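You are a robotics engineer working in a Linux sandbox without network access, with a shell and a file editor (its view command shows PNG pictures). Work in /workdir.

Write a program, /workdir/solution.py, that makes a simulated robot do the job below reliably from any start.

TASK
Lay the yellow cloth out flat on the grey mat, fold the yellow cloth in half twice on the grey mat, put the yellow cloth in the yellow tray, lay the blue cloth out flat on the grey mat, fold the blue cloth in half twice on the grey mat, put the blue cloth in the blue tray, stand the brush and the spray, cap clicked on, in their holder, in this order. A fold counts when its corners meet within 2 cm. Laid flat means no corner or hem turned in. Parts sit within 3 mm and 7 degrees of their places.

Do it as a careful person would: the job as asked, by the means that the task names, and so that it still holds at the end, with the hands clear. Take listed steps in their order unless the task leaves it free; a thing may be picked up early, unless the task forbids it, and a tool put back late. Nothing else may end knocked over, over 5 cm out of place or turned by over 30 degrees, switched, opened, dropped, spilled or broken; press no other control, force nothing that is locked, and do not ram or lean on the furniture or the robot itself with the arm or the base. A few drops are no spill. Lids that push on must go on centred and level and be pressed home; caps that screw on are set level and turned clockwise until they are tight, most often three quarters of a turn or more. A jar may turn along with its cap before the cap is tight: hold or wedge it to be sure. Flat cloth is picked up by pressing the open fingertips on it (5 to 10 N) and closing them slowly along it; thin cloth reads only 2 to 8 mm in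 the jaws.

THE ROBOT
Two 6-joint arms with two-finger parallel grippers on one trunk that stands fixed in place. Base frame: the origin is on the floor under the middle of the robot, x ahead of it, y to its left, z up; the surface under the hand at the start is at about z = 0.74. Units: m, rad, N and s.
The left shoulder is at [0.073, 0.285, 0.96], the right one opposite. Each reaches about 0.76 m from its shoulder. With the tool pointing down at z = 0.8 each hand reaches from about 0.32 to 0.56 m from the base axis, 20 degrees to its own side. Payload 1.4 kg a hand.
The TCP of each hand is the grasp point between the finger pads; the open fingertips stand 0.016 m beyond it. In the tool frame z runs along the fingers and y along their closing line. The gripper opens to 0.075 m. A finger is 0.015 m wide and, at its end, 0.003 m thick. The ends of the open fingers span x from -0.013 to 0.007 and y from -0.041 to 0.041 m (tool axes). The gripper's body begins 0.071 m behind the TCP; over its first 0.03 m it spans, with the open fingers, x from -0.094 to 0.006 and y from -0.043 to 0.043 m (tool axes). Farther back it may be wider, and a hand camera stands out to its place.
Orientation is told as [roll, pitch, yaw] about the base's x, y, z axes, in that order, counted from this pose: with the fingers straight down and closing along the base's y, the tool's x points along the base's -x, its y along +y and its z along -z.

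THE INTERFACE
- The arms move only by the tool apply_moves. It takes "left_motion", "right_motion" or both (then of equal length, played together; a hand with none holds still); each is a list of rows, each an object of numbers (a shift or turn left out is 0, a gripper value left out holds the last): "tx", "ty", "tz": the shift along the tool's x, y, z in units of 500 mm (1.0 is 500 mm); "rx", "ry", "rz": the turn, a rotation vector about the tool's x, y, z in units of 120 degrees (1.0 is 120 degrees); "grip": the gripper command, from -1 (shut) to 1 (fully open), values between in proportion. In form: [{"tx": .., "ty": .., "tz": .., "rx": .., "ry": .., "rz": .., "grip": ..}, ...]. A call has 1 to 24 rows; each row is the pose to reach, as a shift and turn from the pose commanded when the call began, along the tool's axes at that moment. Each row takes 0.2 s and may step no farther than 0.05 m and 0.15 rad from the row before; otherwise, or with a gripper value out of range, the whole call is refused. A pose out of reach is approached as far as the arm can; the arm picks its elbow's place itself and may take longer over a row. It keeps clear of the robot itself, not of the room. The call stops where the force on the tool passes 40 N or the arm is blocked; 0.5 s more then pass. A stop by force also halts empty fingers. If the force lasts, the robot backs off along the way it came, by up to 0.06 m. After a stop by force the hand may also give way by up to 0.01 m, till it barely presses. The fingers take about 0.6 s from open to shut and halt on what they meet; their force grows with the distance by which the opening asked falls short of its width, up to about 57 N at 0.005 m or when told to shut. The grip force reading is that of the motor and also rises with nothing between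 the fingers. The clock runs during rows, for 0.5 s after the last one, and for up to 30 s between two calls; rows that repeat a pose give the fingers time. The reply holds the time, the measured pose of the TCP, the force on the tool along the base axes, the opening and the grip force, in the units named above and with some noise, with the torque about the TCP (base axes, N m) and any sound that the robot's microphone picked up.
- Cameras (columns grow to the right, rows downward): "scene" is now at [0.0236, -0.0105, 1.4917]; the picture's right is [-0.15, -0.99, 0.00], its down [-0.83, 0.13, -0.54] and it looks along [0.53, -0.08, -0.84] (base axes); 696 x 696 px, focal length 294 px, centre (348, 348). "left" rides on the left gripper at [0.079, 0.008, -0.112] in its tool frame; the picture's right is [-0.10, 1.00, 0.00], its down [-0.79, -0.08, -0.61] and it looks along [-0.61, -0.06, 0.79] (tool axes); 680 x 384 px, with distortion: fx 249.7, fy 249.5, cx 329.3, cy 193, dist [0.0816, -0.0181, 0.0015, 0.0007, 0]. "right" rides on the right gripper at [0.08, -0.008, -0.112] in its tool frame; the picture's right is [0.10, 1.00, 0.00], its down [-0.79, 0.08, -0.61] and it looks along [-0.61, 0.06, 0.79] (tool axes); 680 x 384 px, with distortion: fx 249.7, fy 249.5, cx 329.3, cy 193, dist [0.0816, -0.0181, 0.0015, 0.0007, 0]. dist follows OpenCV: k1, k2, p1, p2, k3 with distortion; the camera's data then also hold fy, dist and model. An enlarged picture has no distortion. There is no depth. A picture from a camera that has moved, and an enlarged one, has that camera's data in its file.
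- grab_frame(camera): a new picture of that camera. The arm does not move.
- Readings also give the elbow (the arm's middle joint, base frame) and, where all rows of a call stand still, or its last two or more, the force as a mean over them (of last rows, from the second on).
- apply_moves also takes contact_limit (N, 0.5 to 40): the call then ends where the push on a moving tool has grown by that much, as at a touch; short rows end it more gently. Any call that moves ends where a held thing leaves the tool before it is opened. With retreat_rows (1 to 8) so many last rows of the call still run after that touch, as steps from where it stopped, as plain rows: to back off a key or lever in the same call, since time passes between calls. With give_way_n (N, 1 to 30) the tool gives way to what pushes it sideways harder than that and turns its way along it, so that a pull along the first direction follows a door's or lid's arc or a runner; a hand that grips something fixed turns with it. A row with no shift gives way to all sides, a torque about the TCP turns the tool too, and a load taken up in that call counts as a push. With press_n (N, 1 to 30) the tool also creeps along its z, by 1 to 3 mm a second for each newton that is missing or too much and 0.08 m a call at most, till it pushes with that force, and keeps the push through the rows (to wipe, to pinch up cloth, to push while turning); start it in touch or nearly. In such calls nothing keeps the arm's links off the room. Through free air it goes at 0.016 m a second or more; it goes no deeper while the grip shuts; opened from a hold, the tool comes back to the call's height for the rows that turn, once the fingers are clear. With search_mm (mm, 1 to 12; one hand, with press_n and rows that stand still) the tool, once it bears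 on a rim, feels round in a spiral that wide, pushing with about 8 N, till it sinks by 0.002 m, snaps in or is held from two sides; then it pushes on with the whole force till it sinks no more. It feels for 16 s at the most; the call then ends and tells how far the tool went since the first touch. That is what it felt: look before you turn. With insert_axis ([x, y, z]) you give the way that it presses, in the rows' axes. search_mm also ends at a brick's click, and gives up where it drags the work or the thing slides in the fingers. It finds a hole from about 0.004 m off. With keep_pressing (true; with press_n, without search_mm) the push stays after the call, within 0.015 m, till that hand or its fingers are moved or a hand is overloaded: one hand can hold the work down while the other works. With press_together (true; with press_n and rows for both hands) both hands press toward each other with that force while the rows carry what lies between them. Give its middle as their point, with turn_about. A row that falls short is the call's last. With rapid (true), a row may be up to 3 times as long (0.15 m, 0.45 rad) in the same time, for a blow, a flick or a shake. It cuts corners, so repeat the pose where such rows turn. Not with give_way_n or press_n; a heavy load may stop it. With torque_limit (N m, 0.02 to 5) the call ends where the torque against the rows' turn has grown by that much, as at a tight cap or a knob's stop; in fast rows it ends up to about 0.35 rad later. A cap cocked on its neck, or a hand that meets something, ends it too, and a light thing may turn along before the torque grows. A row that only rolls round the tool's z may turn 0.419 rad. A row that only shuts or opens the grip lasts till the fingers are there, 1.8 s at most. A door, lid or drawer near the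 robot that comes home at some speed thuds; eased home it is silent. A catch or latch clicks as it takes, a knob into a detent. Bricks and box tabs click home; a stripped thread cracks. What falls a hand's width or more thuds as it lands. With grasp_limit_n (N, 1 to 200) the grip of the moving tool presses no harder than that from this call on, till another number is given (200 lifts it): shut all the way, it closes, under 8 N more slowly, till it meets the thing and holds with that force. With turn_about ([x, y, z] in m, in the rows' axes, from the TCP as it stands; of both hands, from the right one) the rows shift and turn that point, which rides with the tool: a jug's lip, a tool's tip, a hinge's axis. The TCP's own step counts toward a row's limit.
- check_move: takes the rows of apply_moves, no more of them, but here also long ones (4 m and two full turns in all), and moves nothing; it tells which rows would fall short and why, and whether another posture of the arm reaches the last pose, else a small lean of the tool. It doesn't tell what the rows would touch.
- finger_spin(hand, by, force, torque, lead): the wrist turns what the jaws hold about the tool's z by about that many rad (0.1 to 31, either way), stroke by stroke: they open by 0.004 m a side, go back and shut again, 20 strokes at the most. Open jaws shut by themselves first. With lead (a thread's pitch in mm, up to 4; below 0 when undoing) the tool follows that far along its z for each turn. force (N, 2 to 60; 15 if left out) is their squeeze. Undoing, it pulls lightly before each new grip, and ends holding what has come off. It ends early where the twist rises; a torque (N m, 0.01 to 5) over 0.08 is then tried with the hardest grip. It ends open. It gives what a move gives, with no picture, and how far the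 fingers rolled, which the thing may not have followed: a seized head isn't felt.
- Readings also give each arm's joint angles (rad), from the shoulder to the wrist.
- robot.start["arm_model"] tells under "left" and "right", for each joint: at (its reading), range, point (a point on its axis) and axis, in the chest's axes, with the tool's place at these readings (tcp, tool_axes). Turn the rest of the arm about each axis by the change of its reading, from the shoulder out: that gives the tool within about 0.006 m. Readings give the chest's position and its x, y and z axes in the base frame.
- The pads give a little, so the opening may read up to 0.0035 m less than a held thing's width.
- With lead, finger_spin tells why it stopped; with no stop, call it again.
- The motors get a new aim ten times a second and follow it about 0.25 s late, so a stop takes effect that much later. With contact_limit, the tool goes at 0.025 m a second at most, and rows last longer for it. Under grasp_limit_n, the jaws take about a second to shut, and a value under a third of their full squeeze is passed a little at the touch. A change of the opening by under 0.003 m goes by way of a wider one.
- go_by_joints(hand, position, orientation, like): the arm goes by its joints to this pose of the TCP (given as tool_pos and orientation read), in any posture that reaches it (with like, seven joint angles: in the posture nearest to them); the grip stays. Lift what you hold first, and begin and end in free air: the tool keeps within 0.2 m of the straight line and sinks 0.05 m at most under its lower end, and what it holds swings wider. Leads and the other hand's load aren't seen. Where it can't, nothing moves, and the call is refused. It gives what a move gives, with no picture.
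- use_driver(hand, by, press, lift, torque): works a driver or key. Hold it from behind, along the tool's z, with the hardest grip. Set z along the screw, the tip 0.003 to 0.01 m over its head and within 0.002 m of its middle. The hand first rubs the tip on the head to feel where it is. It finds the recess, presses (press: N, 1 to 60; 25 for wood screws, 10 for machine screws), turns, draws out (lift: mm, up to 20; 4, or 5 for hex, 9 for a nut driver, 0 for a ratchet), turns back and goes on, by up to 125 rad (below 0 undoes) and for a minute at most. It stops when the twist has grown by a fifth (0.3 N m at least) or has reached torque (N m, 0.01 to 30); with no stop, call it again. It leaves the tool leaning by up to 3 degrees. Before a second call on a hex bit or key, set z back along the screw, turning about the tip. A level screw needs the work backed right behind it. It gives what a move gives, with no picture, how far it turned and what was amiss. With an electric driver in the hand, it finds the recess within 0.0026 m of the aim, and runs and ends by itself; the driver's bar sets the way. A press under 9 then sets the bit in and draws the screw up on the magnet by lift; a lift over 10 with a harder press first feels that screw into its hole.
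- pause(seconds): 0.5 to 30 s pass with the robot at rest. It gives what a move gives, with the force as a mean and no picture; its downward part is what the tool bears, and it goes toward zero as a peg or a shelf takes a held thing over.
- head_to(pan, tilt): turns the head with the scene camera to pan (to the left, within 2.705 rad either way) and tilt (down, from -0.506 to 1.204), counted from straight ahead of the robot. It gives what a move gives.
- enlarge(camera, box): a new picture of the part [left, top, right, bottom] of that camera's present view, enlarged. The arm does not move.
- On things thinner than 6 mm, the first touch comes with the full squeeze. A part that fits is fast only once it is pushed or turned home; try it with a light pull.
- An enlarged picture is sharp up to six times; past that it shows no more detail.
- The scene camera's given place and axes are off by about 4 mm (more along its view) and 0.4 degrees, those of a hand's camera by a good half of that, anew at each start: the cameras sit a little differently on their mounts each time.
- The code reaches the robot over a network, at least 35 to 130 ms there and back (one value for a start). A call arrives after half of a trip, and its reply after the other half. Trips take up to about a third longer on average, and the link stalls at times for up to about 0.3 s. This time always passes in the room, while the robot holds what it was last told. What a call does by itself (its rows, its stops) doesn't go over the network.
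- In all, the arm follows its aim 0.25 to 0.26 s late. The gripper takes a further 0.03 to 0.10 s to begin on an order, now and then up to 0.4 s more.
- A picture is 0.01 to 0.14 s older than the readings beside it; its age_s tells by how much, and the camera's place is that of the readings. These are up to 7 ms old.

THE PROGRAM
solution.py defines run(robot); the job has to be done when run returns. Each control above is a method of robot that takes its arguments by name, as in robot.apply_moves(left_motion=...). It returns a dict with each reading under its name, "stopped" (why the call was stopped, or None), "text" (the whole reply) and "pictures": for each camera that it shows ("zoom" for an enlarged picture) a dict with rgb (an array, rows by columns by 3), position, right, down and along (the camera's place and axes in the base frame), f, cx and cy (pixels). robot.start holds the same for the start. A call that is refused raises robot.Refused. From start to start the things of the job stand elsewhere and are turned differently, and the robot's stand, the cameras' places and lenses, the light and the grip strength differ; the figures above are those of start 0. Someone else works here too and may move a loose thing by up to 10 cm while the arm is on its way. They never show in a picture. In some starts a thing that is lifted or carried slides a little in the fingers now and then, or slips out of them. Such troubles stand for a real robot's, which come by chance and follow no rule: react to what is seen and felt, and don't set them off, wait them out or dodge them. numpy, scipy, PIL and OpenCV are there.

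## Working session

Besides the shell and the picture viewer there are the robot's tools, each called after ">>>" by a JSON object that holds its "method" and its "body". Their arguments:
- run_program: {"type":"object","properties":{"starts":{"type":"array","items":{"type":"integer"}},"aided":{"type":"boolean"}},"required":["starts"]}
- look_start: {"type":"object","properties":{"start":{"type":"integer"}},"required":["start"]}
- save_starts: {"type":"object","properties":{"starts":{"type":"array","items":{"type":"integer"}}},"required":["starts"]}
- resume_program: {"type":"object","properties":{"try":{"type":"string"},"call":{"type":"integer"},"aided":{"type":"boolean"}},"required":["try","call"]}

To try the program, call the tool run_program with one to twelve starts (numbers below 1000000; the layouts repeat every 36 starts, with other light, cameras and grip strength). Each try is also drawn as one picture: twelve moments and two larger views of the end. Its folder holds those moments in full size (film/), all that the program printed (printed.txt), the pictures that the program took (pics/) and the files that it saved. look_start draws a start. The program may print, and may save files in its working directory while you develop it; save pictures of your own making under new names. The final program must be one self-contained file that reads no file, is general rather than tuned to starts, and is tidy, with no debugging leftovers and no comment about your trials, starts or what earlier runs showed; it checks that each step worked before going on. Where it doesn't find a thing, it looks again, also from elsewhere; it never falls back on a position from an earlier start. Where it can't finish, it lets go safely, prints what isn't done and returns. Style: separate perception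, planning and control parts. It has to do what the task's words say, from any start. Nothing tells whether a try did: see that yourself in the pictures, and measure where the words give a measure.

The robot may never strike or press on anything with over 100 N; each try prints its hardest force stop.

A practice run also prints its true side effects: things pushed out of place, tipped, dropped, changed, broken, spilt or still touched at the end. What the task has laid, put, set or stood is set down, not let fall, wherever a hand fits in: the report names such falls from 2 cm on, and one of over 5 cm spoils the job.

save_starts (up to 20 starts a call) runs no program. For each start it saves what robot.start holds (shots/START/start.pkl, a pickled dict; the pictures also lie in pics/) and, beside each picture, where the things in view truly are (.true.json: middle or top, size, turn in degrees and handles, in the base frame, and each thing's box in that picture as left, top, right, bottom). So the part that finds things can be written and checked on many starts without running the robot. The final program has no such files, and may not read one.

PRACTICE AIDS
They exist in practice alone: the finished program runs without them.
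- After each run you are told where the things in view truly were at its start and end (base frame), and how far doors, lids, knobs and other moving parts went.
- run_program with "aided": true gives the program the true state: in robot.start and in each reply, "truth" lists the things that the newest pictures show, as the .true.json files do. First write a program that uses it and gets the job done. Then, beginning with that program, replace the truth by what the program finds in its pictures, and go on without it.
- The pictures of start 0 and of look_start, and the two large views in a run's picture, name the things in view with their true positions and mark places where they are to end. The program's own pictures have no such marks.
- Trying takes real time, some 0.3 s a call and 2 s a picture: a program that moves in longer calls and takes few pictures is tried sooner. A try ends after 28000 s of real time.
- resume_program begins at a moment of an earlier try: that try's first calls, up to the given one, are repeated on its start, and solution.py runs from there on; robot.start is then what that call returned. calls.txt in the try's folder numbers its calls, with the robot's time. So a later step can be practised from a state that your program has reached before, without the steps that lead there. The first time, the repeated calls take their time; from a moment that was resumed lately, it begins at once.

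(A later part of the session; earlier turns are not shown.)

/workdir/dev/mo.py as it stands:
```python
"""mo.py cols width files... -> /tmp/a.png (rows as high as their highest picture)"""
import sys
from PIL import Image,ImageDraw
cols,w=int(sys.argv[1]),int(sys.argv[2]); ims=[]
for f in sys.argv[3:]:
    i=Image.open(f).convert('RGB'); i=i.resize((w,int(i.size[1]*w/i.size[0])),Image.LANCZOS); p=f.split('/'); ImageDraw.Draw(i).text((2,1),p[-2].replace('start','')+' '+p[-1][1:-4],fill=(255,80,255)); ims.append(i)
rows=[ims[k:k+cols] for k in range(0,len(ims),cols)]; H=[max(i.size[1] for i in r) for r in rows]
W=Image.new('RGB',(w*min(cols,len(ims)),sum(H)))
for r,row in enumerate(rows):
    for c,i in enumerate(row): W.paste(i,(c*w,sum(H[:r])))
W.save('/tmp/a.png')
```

View /tmp/a.png

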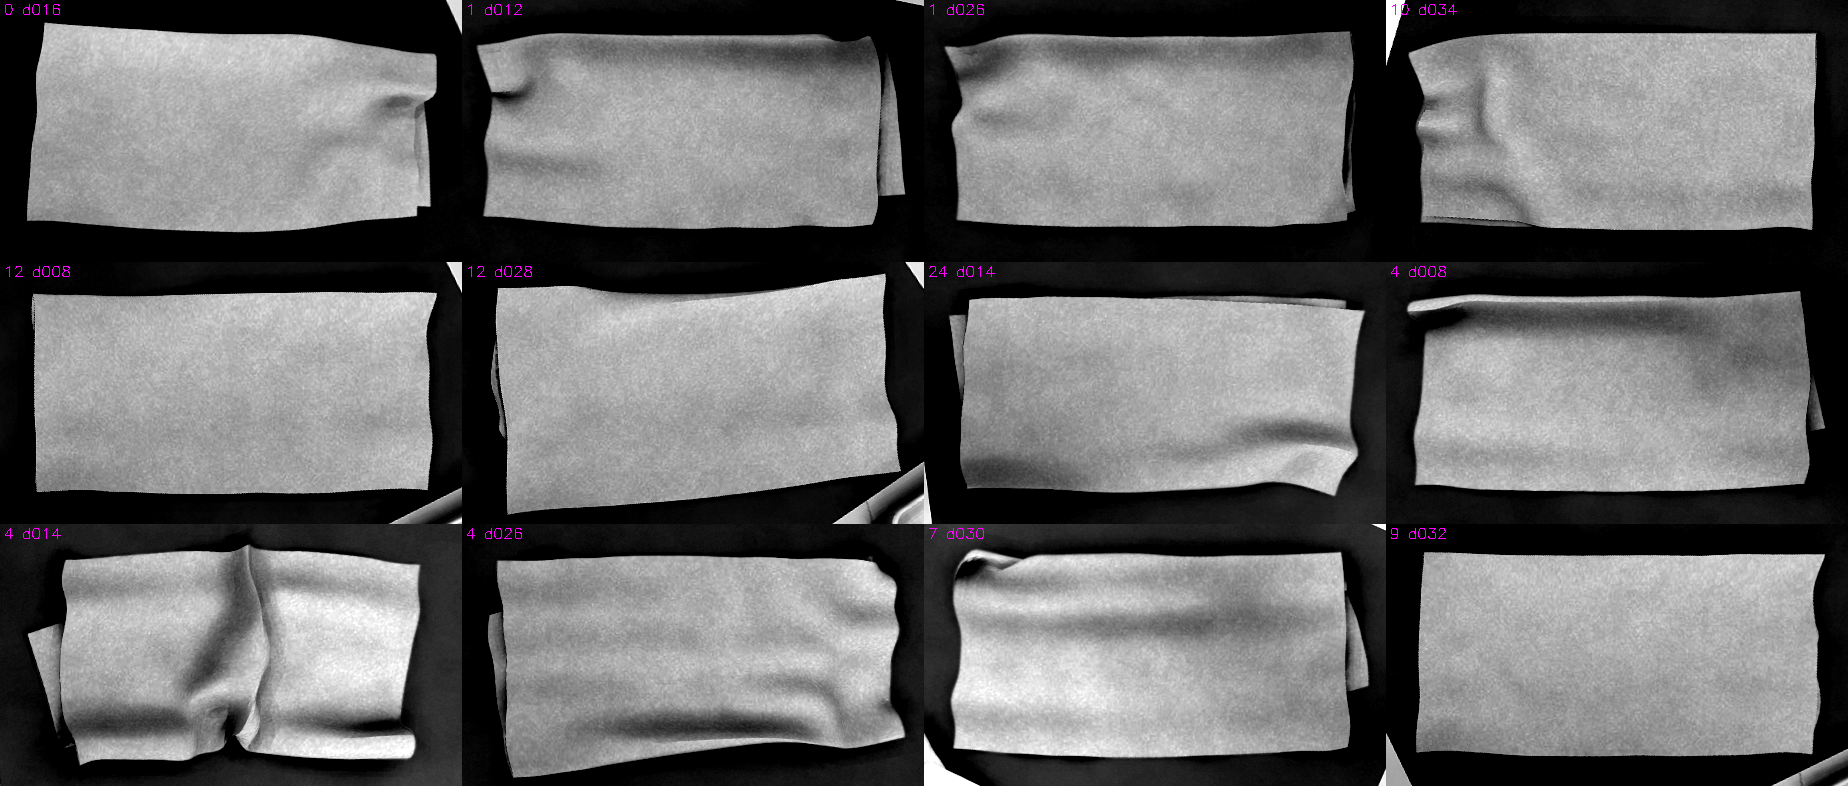

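```bash
cd /workdir && python3 dev/shade.py 5 0.0005 $(ls runs/033_*/d*_fold2.pk); grep -h "SEEN.*fold2" runs/033_*/log.txt | cut -c1-110
```

```text
SEEN yellow fold2 d025 A=187 len [142, 121, 149, 145] cgap [8, 6, 5, 18] hgap 15 tips [0.9, 0.6, 0.0, 0.0] ove
SEEN blue fold2 d035 A=170 len [138, 123, 147, 117] cgap [6, 9, 1, 2] hgap 9 tips [0.8, 0.4, 0.6, 0.6] over -5
SEEN blue fold2 d043 A=172 len [124, 129, 151, 129] cgap [5, 1, 10, 9] hgap 8 tips [0.8, 1.0, 0.2, 0.6] over -
SEEN yellow fold2 d017 A=170 len [134, 128, 136, 127] cgap [0, 4, 8, 2] hgap 4 tips [1.0, 1.0, 0.6, 1.0] over 
SEEN yellow fold2 d037 A=188 len [138, 212, 137, 102] cgap [13, 13, 26, 9] hgap 16 tips [0.0, 0.8, 0.0, 0.0] o
SEEN yellow fold2 d039 A=188 len [138, 211, 136, 102] cgap [13, 14, 26, 9] hgap 16 tips [0.0, 0.7, 0.0, 0.0] o
SEEN blue fold2 d024 A=171 len [133, 128, 122, 146] cgap [10, 2, 9, 4] hgap 7 tips [0.7, 1.0, 0.5, 0.8] over -
SEEN blue fold2 d035 A=209 len [205, 123, 122, 205] cgap [41, 9, 7, 5] hgap 15 tips [0.0, 0.0, 0.8, 0.1] over 
SEEN blue fold2 d040 A=190 len [150, 136, 140, 131] cgap [13, 3, 9, 2] hgap 10 tips [0.9, 0.9, 0.9, 0.9] over 
SEEN yellow fold2 d043 A=175 len [130, 144, 126, 131] cgap [4, 3, 2, 4] hgap 1 tips [0.8, 0.8, 1.0, 0.6] over 
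```

View /tmp/a.png

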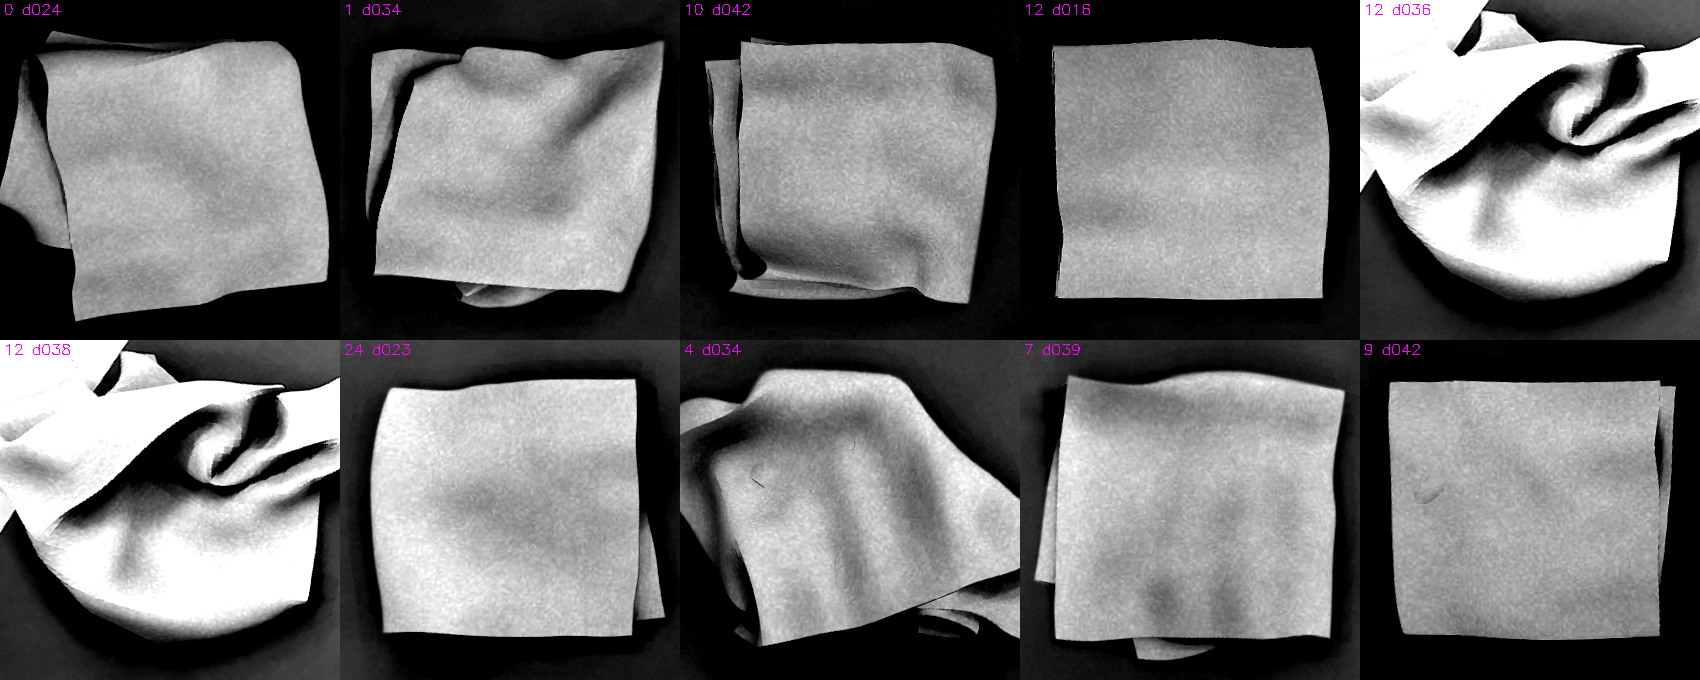

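```bash
cd /workdir && cat dev/seq.py; python3 dev/seq.py /tmp/a.png 033 1,2,5,6,7,9 'heap|drag|hang|span|shift|stretch|corner|fold' 150 13
```

```text
"""seq.py out run starts pattern width maxcols: one row per start."""
import sys,glob,re
from PIL import Image,ImageDraw
out,run,starts,pat,w,mc=sys.argv[1:7]; w=int(w); mc=int(mc); rows=[]
for s in starts.split(','):
    fs=[f for f in sorted(glob.glob(f'/workdir/runs/{run}_start{s}/d*.jpg')) if re.search(pat,f.split('/')[-1])]
    rows+=[(s,fs[k:k+mc]) for k in range(0,len(fs),mc)]
W=Image.new('RGB',(w*max(len(f) for _,f in rows),w*len(rows)))
for r,(s,fs) in enumerate(rows):
    for c,f in enumerate(fs):
        i=Image.open(f).convert('RGB'); k=w/max(i.size); i=i.resize((int(i.size[0]*k),int(i.size[1]*k)),Image.LANCZOS); ImageDraw.Draw(i).text((2,1),s+' '+f.split('/')[-1][1:-4],fill=(255,80,255)); W.paste(i,(c*w,r*w))
W.save(out)
```

View /tmp/a.png

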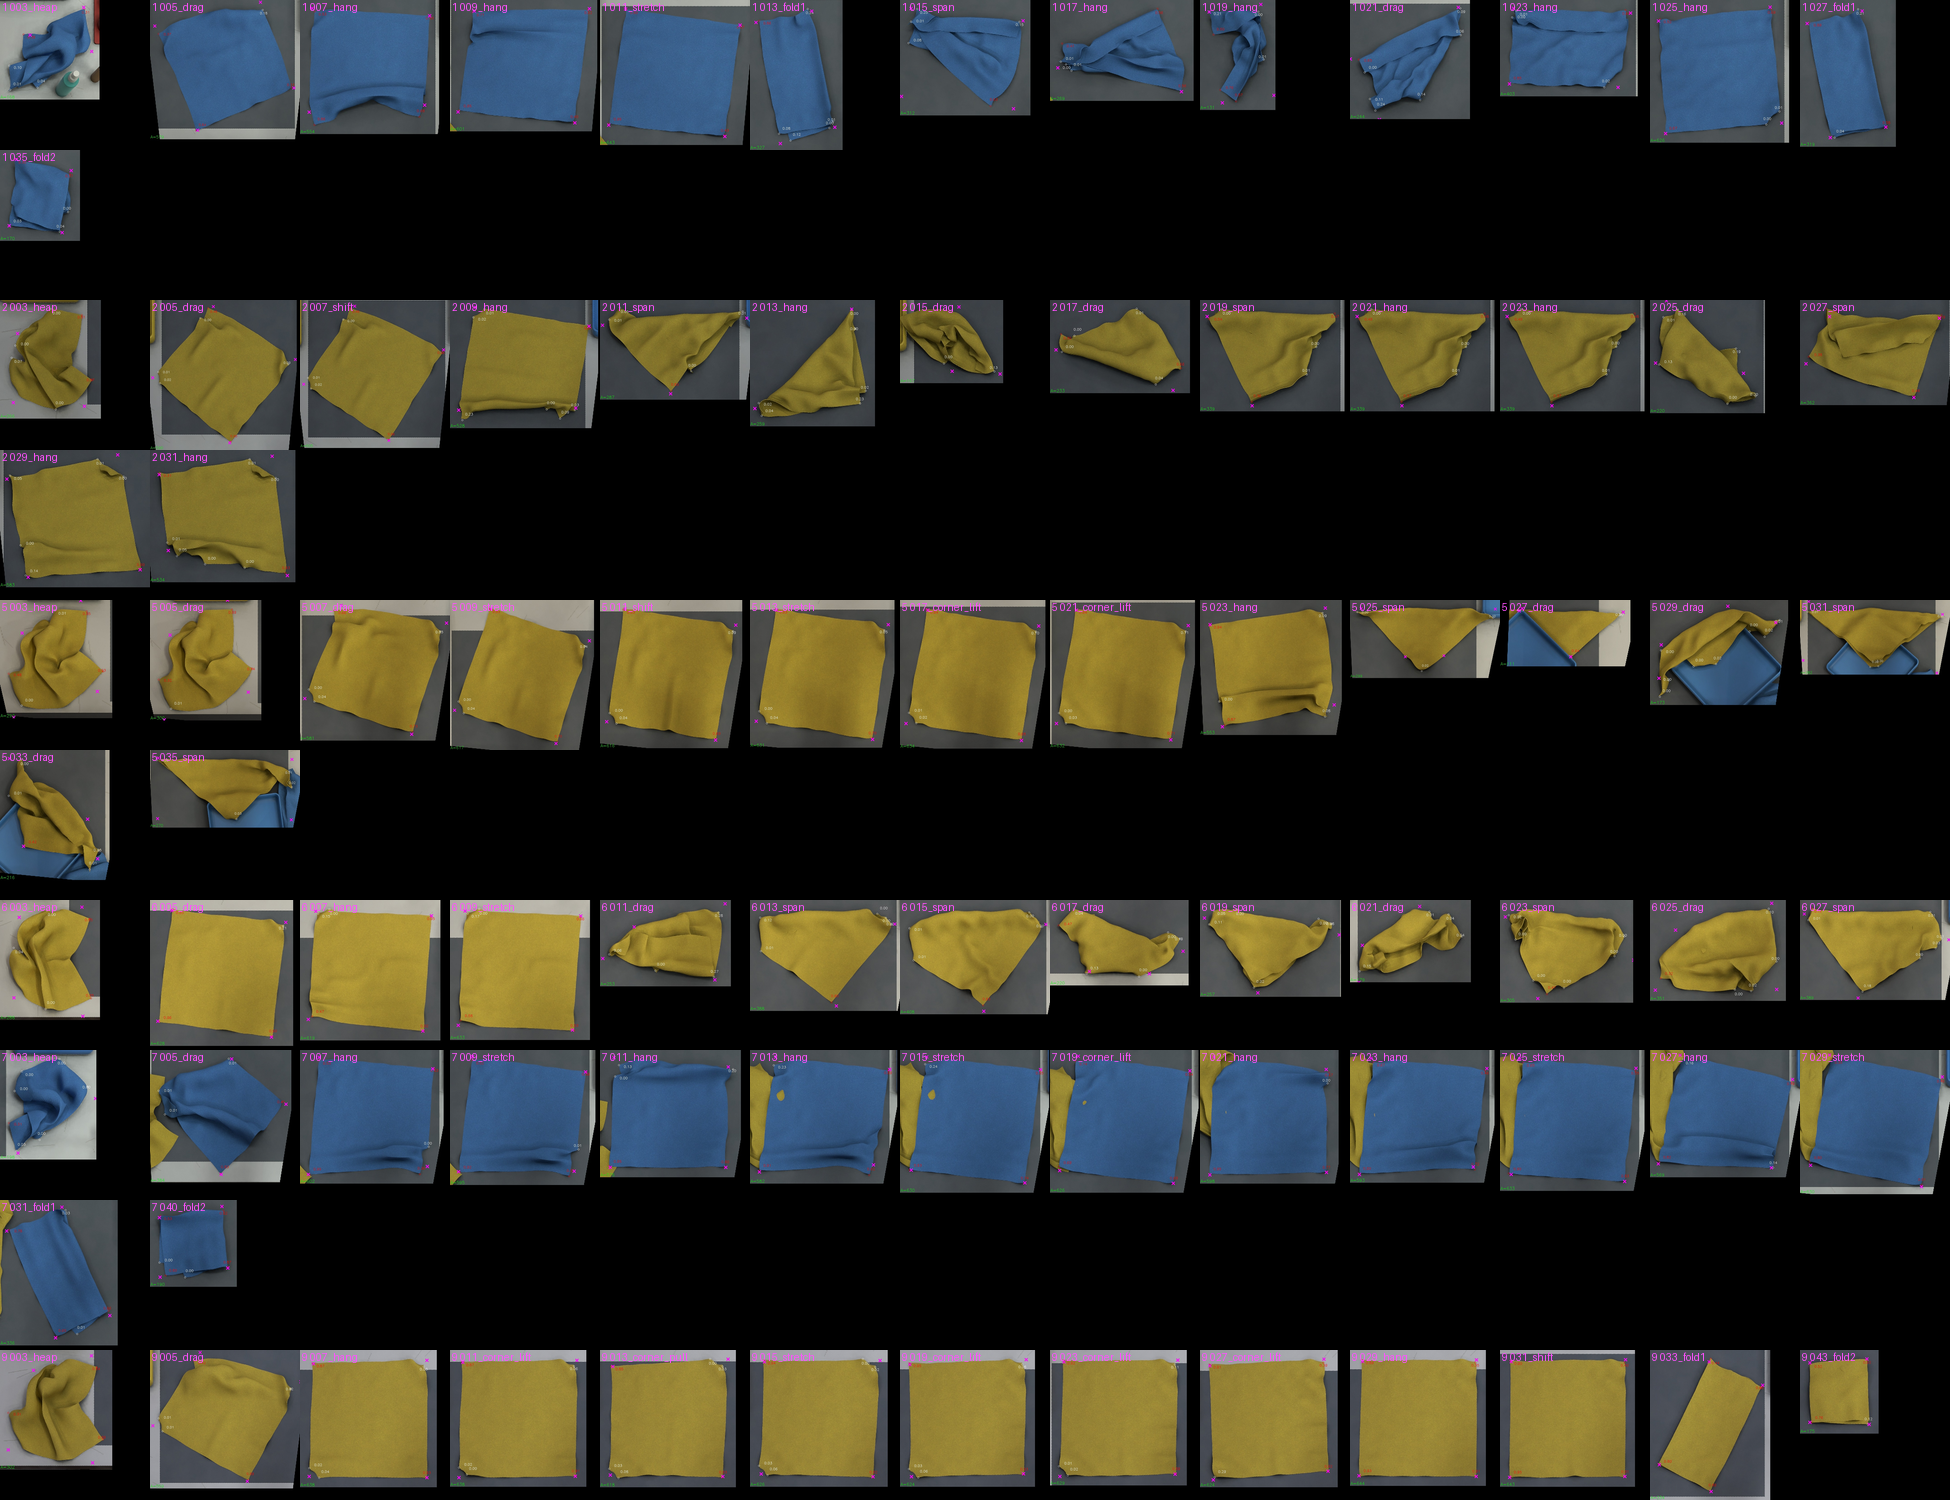

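```bash
cd /workdir && python3 dev/mo.py 5 380 runs/033_start1/d00[79]_hang.jpg runs/033_start2/d009_hang.jpg runs/033_start2/d0{29,31}_hang.jpg runs/033_start5/d023_hang.jpg runs/033_start7/d0{07,11,23}_hang.jpg runs/033_start6/d007_hang.jpg; for n in 0 1 2 4 5 6 7 9 10 12 24; do echo -n "$n: "; grep -E "^ hem|^ gap|SEEN.* hang" runs/033_start$n/log.txt | awk '/hem/{if($0!~/inf/)h=$(NF-1) $NF} /SEEN/{printf "%s %s %s | ", h,$4,$5}' | sed 's/np.float64//g'; echo; done
```

```text
0: ((-1.0),1.0) d015 A=632 | ((1.0),1.0) d031 A=267 | ((-1.0),1.0) d033 A=389 | ((-1.0),1.0) d037 A=473 | 
1: ((-1.0),1.0) d007 A=554 | ((1.0),1.0) d009 A=601 | ((-1.0),1.0) d017 A=269 | ((1.0),1.0) d019 A=131 | ((1.0),1.0) d023 A=403 | ((-1.0),1.0) d025 A=626 | 
2: ((-1.0),0.55) d009 A=528 | ((-1.0),1.0) d013 A=259 | ((1.0),1.0) d021 A=339 | ((-1.0),1.0) d023 A=339 | ((-1.0),1.0) d029 A=583 | ((-1.0),1.0) d031 A=534 | 
4: ((-1.0),1.0) d007 A=637 | ((-1.0),1.0) d017 A=342 | ((1.0),1.0) d019 A=301 | ((-1.0),1.0) d021 A=304 | ((-1.0),1.0) d025 A=593 | 
5: ((-1.0),1.0) d023 A=553 | 
6: ((-1.0),1.0) d007 A=619 | 
7: ((-1.0),1.0) d007 A=602 | ((-1.0),1.0) d011 A=576 | ((-1.0),1.0) d013 A=582 | ((-1.0),1.0) d021 A=598 | ((-1.0),1.0) d023 A=593 | ((-1.0),1.0) d027 A=569 | 
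9: ((-1.0),1.0) d007 A=638 | ((-1.0),1.0) d029 A=644 | 
10: ((1.0),0.55) d009 A=633 | ((-1.0),1.0) d015 A=623 | ((-1.0),1.0) d027 A=641 | ((-1.0),1.0) d033 A=644 | 
12: ((-1.0),1.0) d007 A=641 | ((-1.0),1.0) d019 A=322 | ((-1.0),1.0) d021 A=312 | ((-1.0),1.0) d025 A=608 | 
24: ((-1.0),1.0) d007 A=645 | ((-1.0),1.0) d030 A=362 | ((-1.0),1.0) d034 A=320 | 
```

View /tmp/a.png

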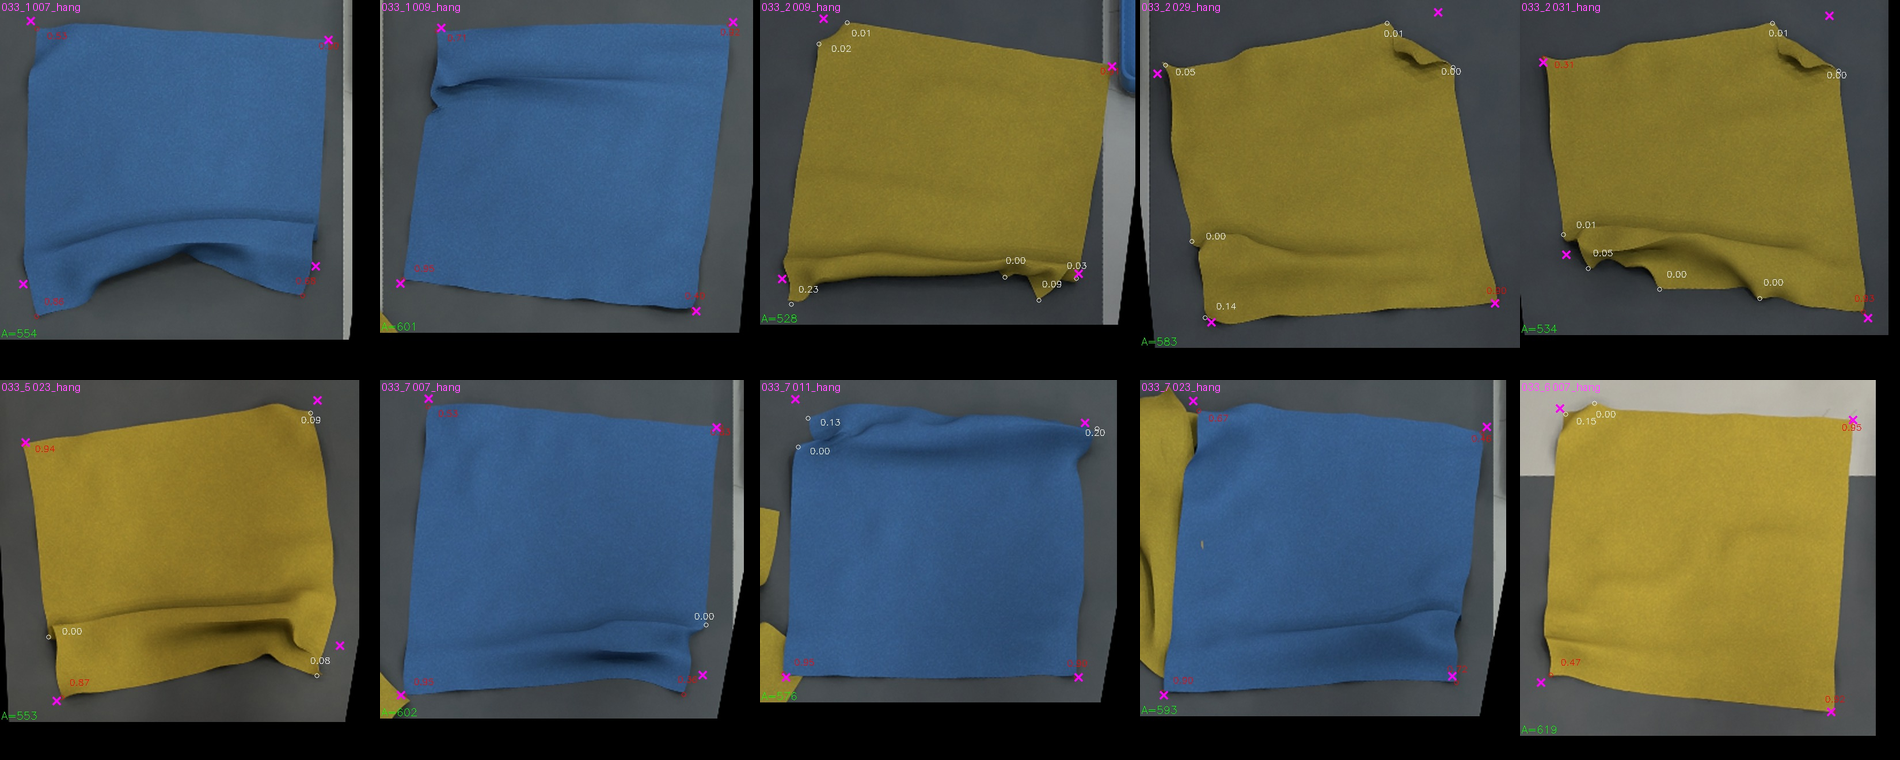

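```bash
cd /workdir && ls && wc -l src/*.py && cat src/00_head.py src/10_geometry.py
```

```text
build.py
cal
dev
kin0.py
pics
runs
shots
solution.py
src
src_bak1
src_bak2
start0
tbl.py
    26 src/00_head.py
   263 src/10_geometry.py
   167 src/20_calib.py
   282 src/30_cloth.py
   202 src/35_items.py
   205 src/40_plan.py
   369 src/45_clothplan.py
   108 src/47_itemplan.py
   271 src/50_control.py
    49 src/60_setup.py
   190 src/70_clothhands.py
   121 src/75_itemhand.py
   214 src/80_clothjob.py
   125 src/85_itemjob.py
  2592 total
"""Fold two cloths into their trays, then stand the brush and the capped spray in their holder.

Parts: geometry and models, perception, planning, control, and the job itself.
Lengths are in metres, in a frame in which the mat lies level at TABLE.
"""
import itertools
import re
from collections import Counter
from dataclasses import dataclass, replace

import cv2
import numpy as np
from scipy import ndimage
from scipy.optimize import least_squares
from scipy.spatial.transform import Rotation

HANDS = ("left", "right")
SIDE = {"left": 1.0, "right": -1.0}
TABLE = 0.74
MAT_HALF = 0.17
UP = np.array([0.0, 0.0, 1.0])


class Failed(Exception):
    """A step did not work and has no further remedy."""


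# ----------------------------------------------------------------------------
# Geometry and models
# ----------------------------------------------------------------------------

POINTING_DOWN = np.diag([-1.0, 1.0, -1.0])
TIP = np.array([0.0, 0.0, 0.016])
FULL_OPENING = 0.075


def mirrored_balls(*rows):
    """Rows of balls (x, y, z, radius in the tool's axes) from a first to a last, on both sides of the hand."""
    return np.vstack([np.linspace(*row) * [1, side, 1, 1] for side in (-1, 1) for row in rows])


FINGER_BALLS = mirrored_balls(([0.0, 0.004, 0.01, 0.006], [-0.025, 0.012, -0.06, 0.021], 5))
HAND_BALLS = mirrored_balls(
    ([-0.092, 0.051, -0.088, 0.012], [0.006, 0.071, -0.088, 0.012], 5),  # body
    ([-0.092, 0.017, -0.088, 0.012], [0.006, 0.024, -0.088, 0.012], 3),
    ([0.079, 0.004, -0.112, 0.018], [0.0, 0.0, -0.15, 0.011], 4),  # camera
    ([-0.044, 0.0, -0.12, 0.035], [-0.044, 0.0, -0.145, 0.04], 2))  # barrel


def rot(vector):
    return cv2.Rodrigues(np.asarray(vector, float))[0]


def rot_vector(matrix):
    return Rotation.from_matrix(matrix).as_rotvec()


def unit(vector):
    vector = np.asarray(vector, float)
    return vector / max(np.linalg.norm(vector), 1e-12)


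def norm(vector):
    return float(np.linalg.norm(vector))


def heading(vector):
    return float(np.arctan2(vector[1], vector[0]))


def along(angle):
    return np.array([np.cos(angle), np.sin(angle)])


def left_of(vector):
    return np.array([-vector[1], vector[0]])


def wrap(angle, period=2 * np.pi):
    return (angle + period / 2) % period - period / 2


def turned(vector, angle):
    return np.asarray(vector, float) @ rot([0, 0, angle])[:2, :2].T


def at(xy, height=0.0):
    """The point that lies so high above the table."""
    return np.array([xy[0], xy[1], TABLE + height])


def tool_axes(yaw, lean=0.0):
    """Fingers down, leaning forward along yaw, with a level closing line."""
    return rot([0, 0, yaw]) @ rot([0, -lean, 0]) @ POINTING_DOWN


@dataclass
class Pose:
    p: np.ndarray
    R: np.ndarray

    def moved(self, shift):
        return Pose(self.p + shift, self.R)

    def led(self, lead):
        """This pose shifted and turned by a lead that is given in the base's axes."""
        return Pose(self.p + lead.p, lead.R @ self.R)

    def towards(self, other, share):
        turn = rot_vector(self.R.T @ other.R)
        return Pose(self.p + share * (other.p - self.p), self.R @ rot(share * turn))

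    @property
    def tip(self):
        return self.p + self.R @ TIP


def tip_pose(point, axes):
    """The tool pose that has the fingertips at this point."""
    return Pose(np.asarray(point, float) - axes @ TIP, axes)


class Arm:
    """Kinematics of one arm, and the errors between its readings and its true pose."""

    UPPER, FORE, DROP = 0.264, np.array([0.245, 0.0, 0.06]), 0.074
    WRIST_TO_TCP = np.array([0.044, 0.0, 0.1664])
    LOW = np.array([-2.583, -1.535, 0.66, -1.535, 0.035, -2.059])
    HIGH = np.array([3.019, 2.059, 2.95, 1.535, 3.106, 2.059])
    RESERVE = np.array([0.0, 0.0, 0.07, 0.0, 0.0, 0.0])  # a nearly straight elbow gains little reach

    STIFFNESS = np.array([70.0, 70.0, 70.0, 14.0, 12.0, 10.0])
    LAG = np.array([0.0037, 0.011, 0.008, 0.005, 0.006, 0.0065])  # by which friction keeps a joint behind its aim

    def __init__(self, hand):
        self.side = SIDE[hand]
        self.base = np.array([0.06, 0.3 * self.side, 0.96])
        self.errors = np.zeros(18)  # joints, base turn, base shift, camera turn, camera shift

    def chain(self, q):
        """Tool pose and the joints' places for these joint angles."""
        R = rot([0, 0, -self.side * q[0]])
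        shoulder = self.base + R @ [0.02, 0, 0]
        R = R @ rot([0, q[1], 0])
        elbow = shoulder + R @ [0, 0, self.UPPER]
        R = R @ rot([0, q[2] - np.pi / 2, 0])
        forearm_end = elbow + R @ self.FORE
        R = R @ rot([0, q[3] - np.pi / 2, 0])
        wrist = forearm_end + R @ [0, 0, -self.DROP]
        R = R @ rot([self.side * (q[4] - np.pi / 2), 0, 0]) @ rot([0, 0, self.side * q[5]]) @ POINTING_DOWN
        return Pose(wrist + R @ self.WRIST_TO_TCP, R), np.array([shoulder, elbow, forearm_end, wrist])

    def joints(self, pose):
        """Joint angles for a pose; the arm is stretched out toward one beyond its length."""
        wrist = pose.p - pose.R @ self.WRIST_TO_TCP - self.base
        azimuth = heading(wrist)
        M = rot([0, 0, -azimuth]) @ pose.R @ POINTING_DOWN
        pitch, sway, roll = np.arctan2(M[0, 2], M[2, 2]), -np.arcsin(M[1, 2]), np.arctan2(M[1, 0], M[1, 1])
        r = norm(wrist[:2]) - 0.02 + self.DROP * np.sin(pitch)
        z = wrist[2] + self.DROP * np.cos(pitch)
        upper, fore, span = self.UPPER, norm(self.FORE), np.hypot(r, z)
        span = float(np.clip(span, upper - fore + 1e-6, upper + fore - 1e-6))
        q2 = np.pi / 2 - np.arctan2(z, r) - np.arccos((upper ** 2 + span ** 2 - fore ** 2) / (2 * upper * span))
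        q3 = np.arccos((span ** 2 - upper ** 2 - fore ** 2) / (2 * upper * fore)) + np.arctan2(self.FORE[2], self.FORE[0])
        return np.array([-self.side * azimuth, q2, q3, pitch - q2 - q3 + np.pi,
                         np.pi / 2 + self.side * sway, self.side * roll])

    def margin(self, pose):
        """How far (rad) the nearest joint is from its end; negative out of reach."""
        q = self.joints(pose) - self.errors[:6]
        return float(min((q - self.LOW - self.RESERVE).min(), (self.HIGH - q).min()))

    def within_reach(self, pose):
        return self.chain(np.clip(self.joints(pose), self.LOW + 0.01, self.HIGH - 0.01))[0]

    def overcoming(self, start, goal):
        """The command that takes the tool from start to goal against the joints' friction."""
        q = self.joints(goal)
        change = q - self.joints(goal.towards(start, min(1.0, 0.03 / (norm(goal.p - start.p) + 1e-6))))
        return self.chain(q + 0.75 * self.LAG * np.clip(change / 0.003, -1, 1))[0]

    def _offset(self, pose, change):
        """The pose that the arm takes when its joints turn on by so much."""
        q = self.joints(pose)
        turned = self.chain(q + change)[0]
        return Pose(pose.p + turned.p - self.chain(q)[0].p, turned.R)

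    def give(self, pose, force):
        """How far the command must lead the tool for the soft joints to push with this force."""
        q = self.joints(pose)
        here = self.chain(q)[0]
        levers = np.array([self.chain(q + step)[0].p - here.p for step in 1e-5 * np.eye(6)]) / 1e-5
        ahead = self.chain(q + levers @ force / self.STIFFNESS)[0]
        return Pose(ahead.p - here.p, ahead.R @ here.R.T)

    def balls(self, pose, opening=0.04):
        """Middles and radii of balls that stand for the fingers, the hand and the forearm."""
        _, elbow, forearm_end, wrist = self.chain(self.joints(pose))[1]
        arm = [[*wrist, 0.05], [*(wrist + forearm_end) / 2, 0.063], [*forearm_end, 0.062],
               *([*(forearm_end + share * (elbow - forearm_end)), 0.045] for share in (0.2, 0.4, 0.6, 0.8, 1.0))]
        hand = np.vstack([FINGER_BALLS + np.sign(FINGER_BALLS) * [0, opening / 2, 0, 0], HAND_BALLS])
        return np.vstack([np.c_[pose.p + hand[:, :3] @ pose.R.T, hand[:, 3]], arm])

    def true_pose(self, reading, errors=None):
        errors = self.errors if errors is None else errors
        pose = self._offset(reading, errors[:6])
        turn = rot(errors[6:9])
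        return Pose(self.base + errors[9:12] + turn @ (pose.p - self.base), turn @ pose.R)

    def reading_for(self, pose):
        """The reading at which the tool truly has this pose."""
        turn = rot(self.errors[6:9]).T
        pose = Pose(self.base + turn @ (pose.p - self.base - self.errors[9:12]), turn @ pose.R)
        return self._offset(pose, -self.errors[:6])

    def true_camera(self, reading, camera, errors=None):
        """The hand camera's true pose, from the tool's reading and the camera's told pose."""
        errors = self.errors if errors is None else errors
        tool = self.true_pose(reading, errors)
        place = reading.R.T @ (camera.p - reading.p) + errors[15:18]
        return Pose(tool.p + tool.R @ place, tool.R @ rot(errors[12:15]) @ reading.R.T @ camera.R)


def clearance(balls, others):
    return float((np.linalg.norm(balls[:, None, :3] - others[:, :3], axis=-1) - balls[:, 3:] - others[:, 3]).min())


class View:
    """A picture with its camera."""

    def __init__(self, picture):
        self.rgb = np.asarray(picture["rgb"])
        self.told = Pose(np.array(picture["position"], float),
                         Rotation.from_matrix(np.stack([picture[k] for k in ("right", "down", "along")], 1)).as_matrix())
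        self.pose = self.told
        self.focal = np.array([picture["f"], picture.get("fy", picture["f"])], float)
        self.centre = np.array([picture["cx"], picture["cy"]], float)
        self.dist = np.array(picture.get("dist", np.zeros(5)), float)

    def project(self, points, pose=None):
        pose = pose or self.pose
        local = (np.asarray(points, float) - pose.p) @ pose.R
        depth = np.maximum(local[..., 2], 1e-3)
        x, y = local[..., 0] / depth, local[..., 1] / depth
        if self.dist.any():
            k1, k2, p1, p2 = self.dist[:4]
            r2 = np.minimum(x * x + y * y, 3.0)
            gain = 1 + k1 * r2 + k2 * r2 * r2
            x, y = (x * gain + 2 * p1 * x * y + p2 * (r2 + 2 * x * x),
                    y * gain + 2 * p2 * x * y + p1 * (r2 + 2 * y * y))
        return np.stack([x, y], -1) * self.focal + self.centre

    def rays(self, pixels):
        flat = (np.asarray(pixels, float).reshape(-1, 1, 2) - self.centre) / self.focal
        flat = cv2.undistortPoints(flat, np.eye(3), self.dist).reshape(-1, 2)
        return (np.c_[flat, np.ones(len(flat))] @ self.pose.R.T).reshape(np.shape(pixels)[:-1] + (3,))

    def on_level(self, pixels, height=0.0):
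        """Where these pixels' rays meet the level so high above the table."""
        rays = self.rays(pixels)
        return self.pose.p + rays * ((TABLE + height - self.pose.p[2]) / rays[..., 2:])

    def sample(self, image, points):
        pixels = self.project(points).astype(np.float32)
        return cv2.remap(image, pixels[..., 0], pixels[..., 1], cv2.INTER_LINEAR)


class Grid:
    """A raster over the table, seen from above with the far side at the top."""

    def __init__(self, middle, half, step):
        self.step = step
        self.shape = tuple(int(round(2 * h / step)) + 1 for h in np.broadcast_to(half, 2))
        self.origin = np.asarray(middle, float)[:2] + (np.array(self.shape) - 1) / 2 * step

    def place(self, pixels):
        return self.origin - np.asarray(pixels, float)[..., ::-1] * self.step

    def pixel(self, places):
        return ((self.origin - np.asarray(places, float)[..., :2]) / self.step)[..., ::-1]

    def points(self, height=0.0):
        rows, columns = np.indices(self.shape)
        return np.dstack([self.place(np.dstack([columns, rows])), np.full(self.shape, TABLE + height)])

    def look_up(self, image, places):
        pixels = self.pixel(places)
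        return ndimage.map_coordinates(image.astype(np.float32), [pixels[..., 1], pixels[..., 0]], order=1)
```

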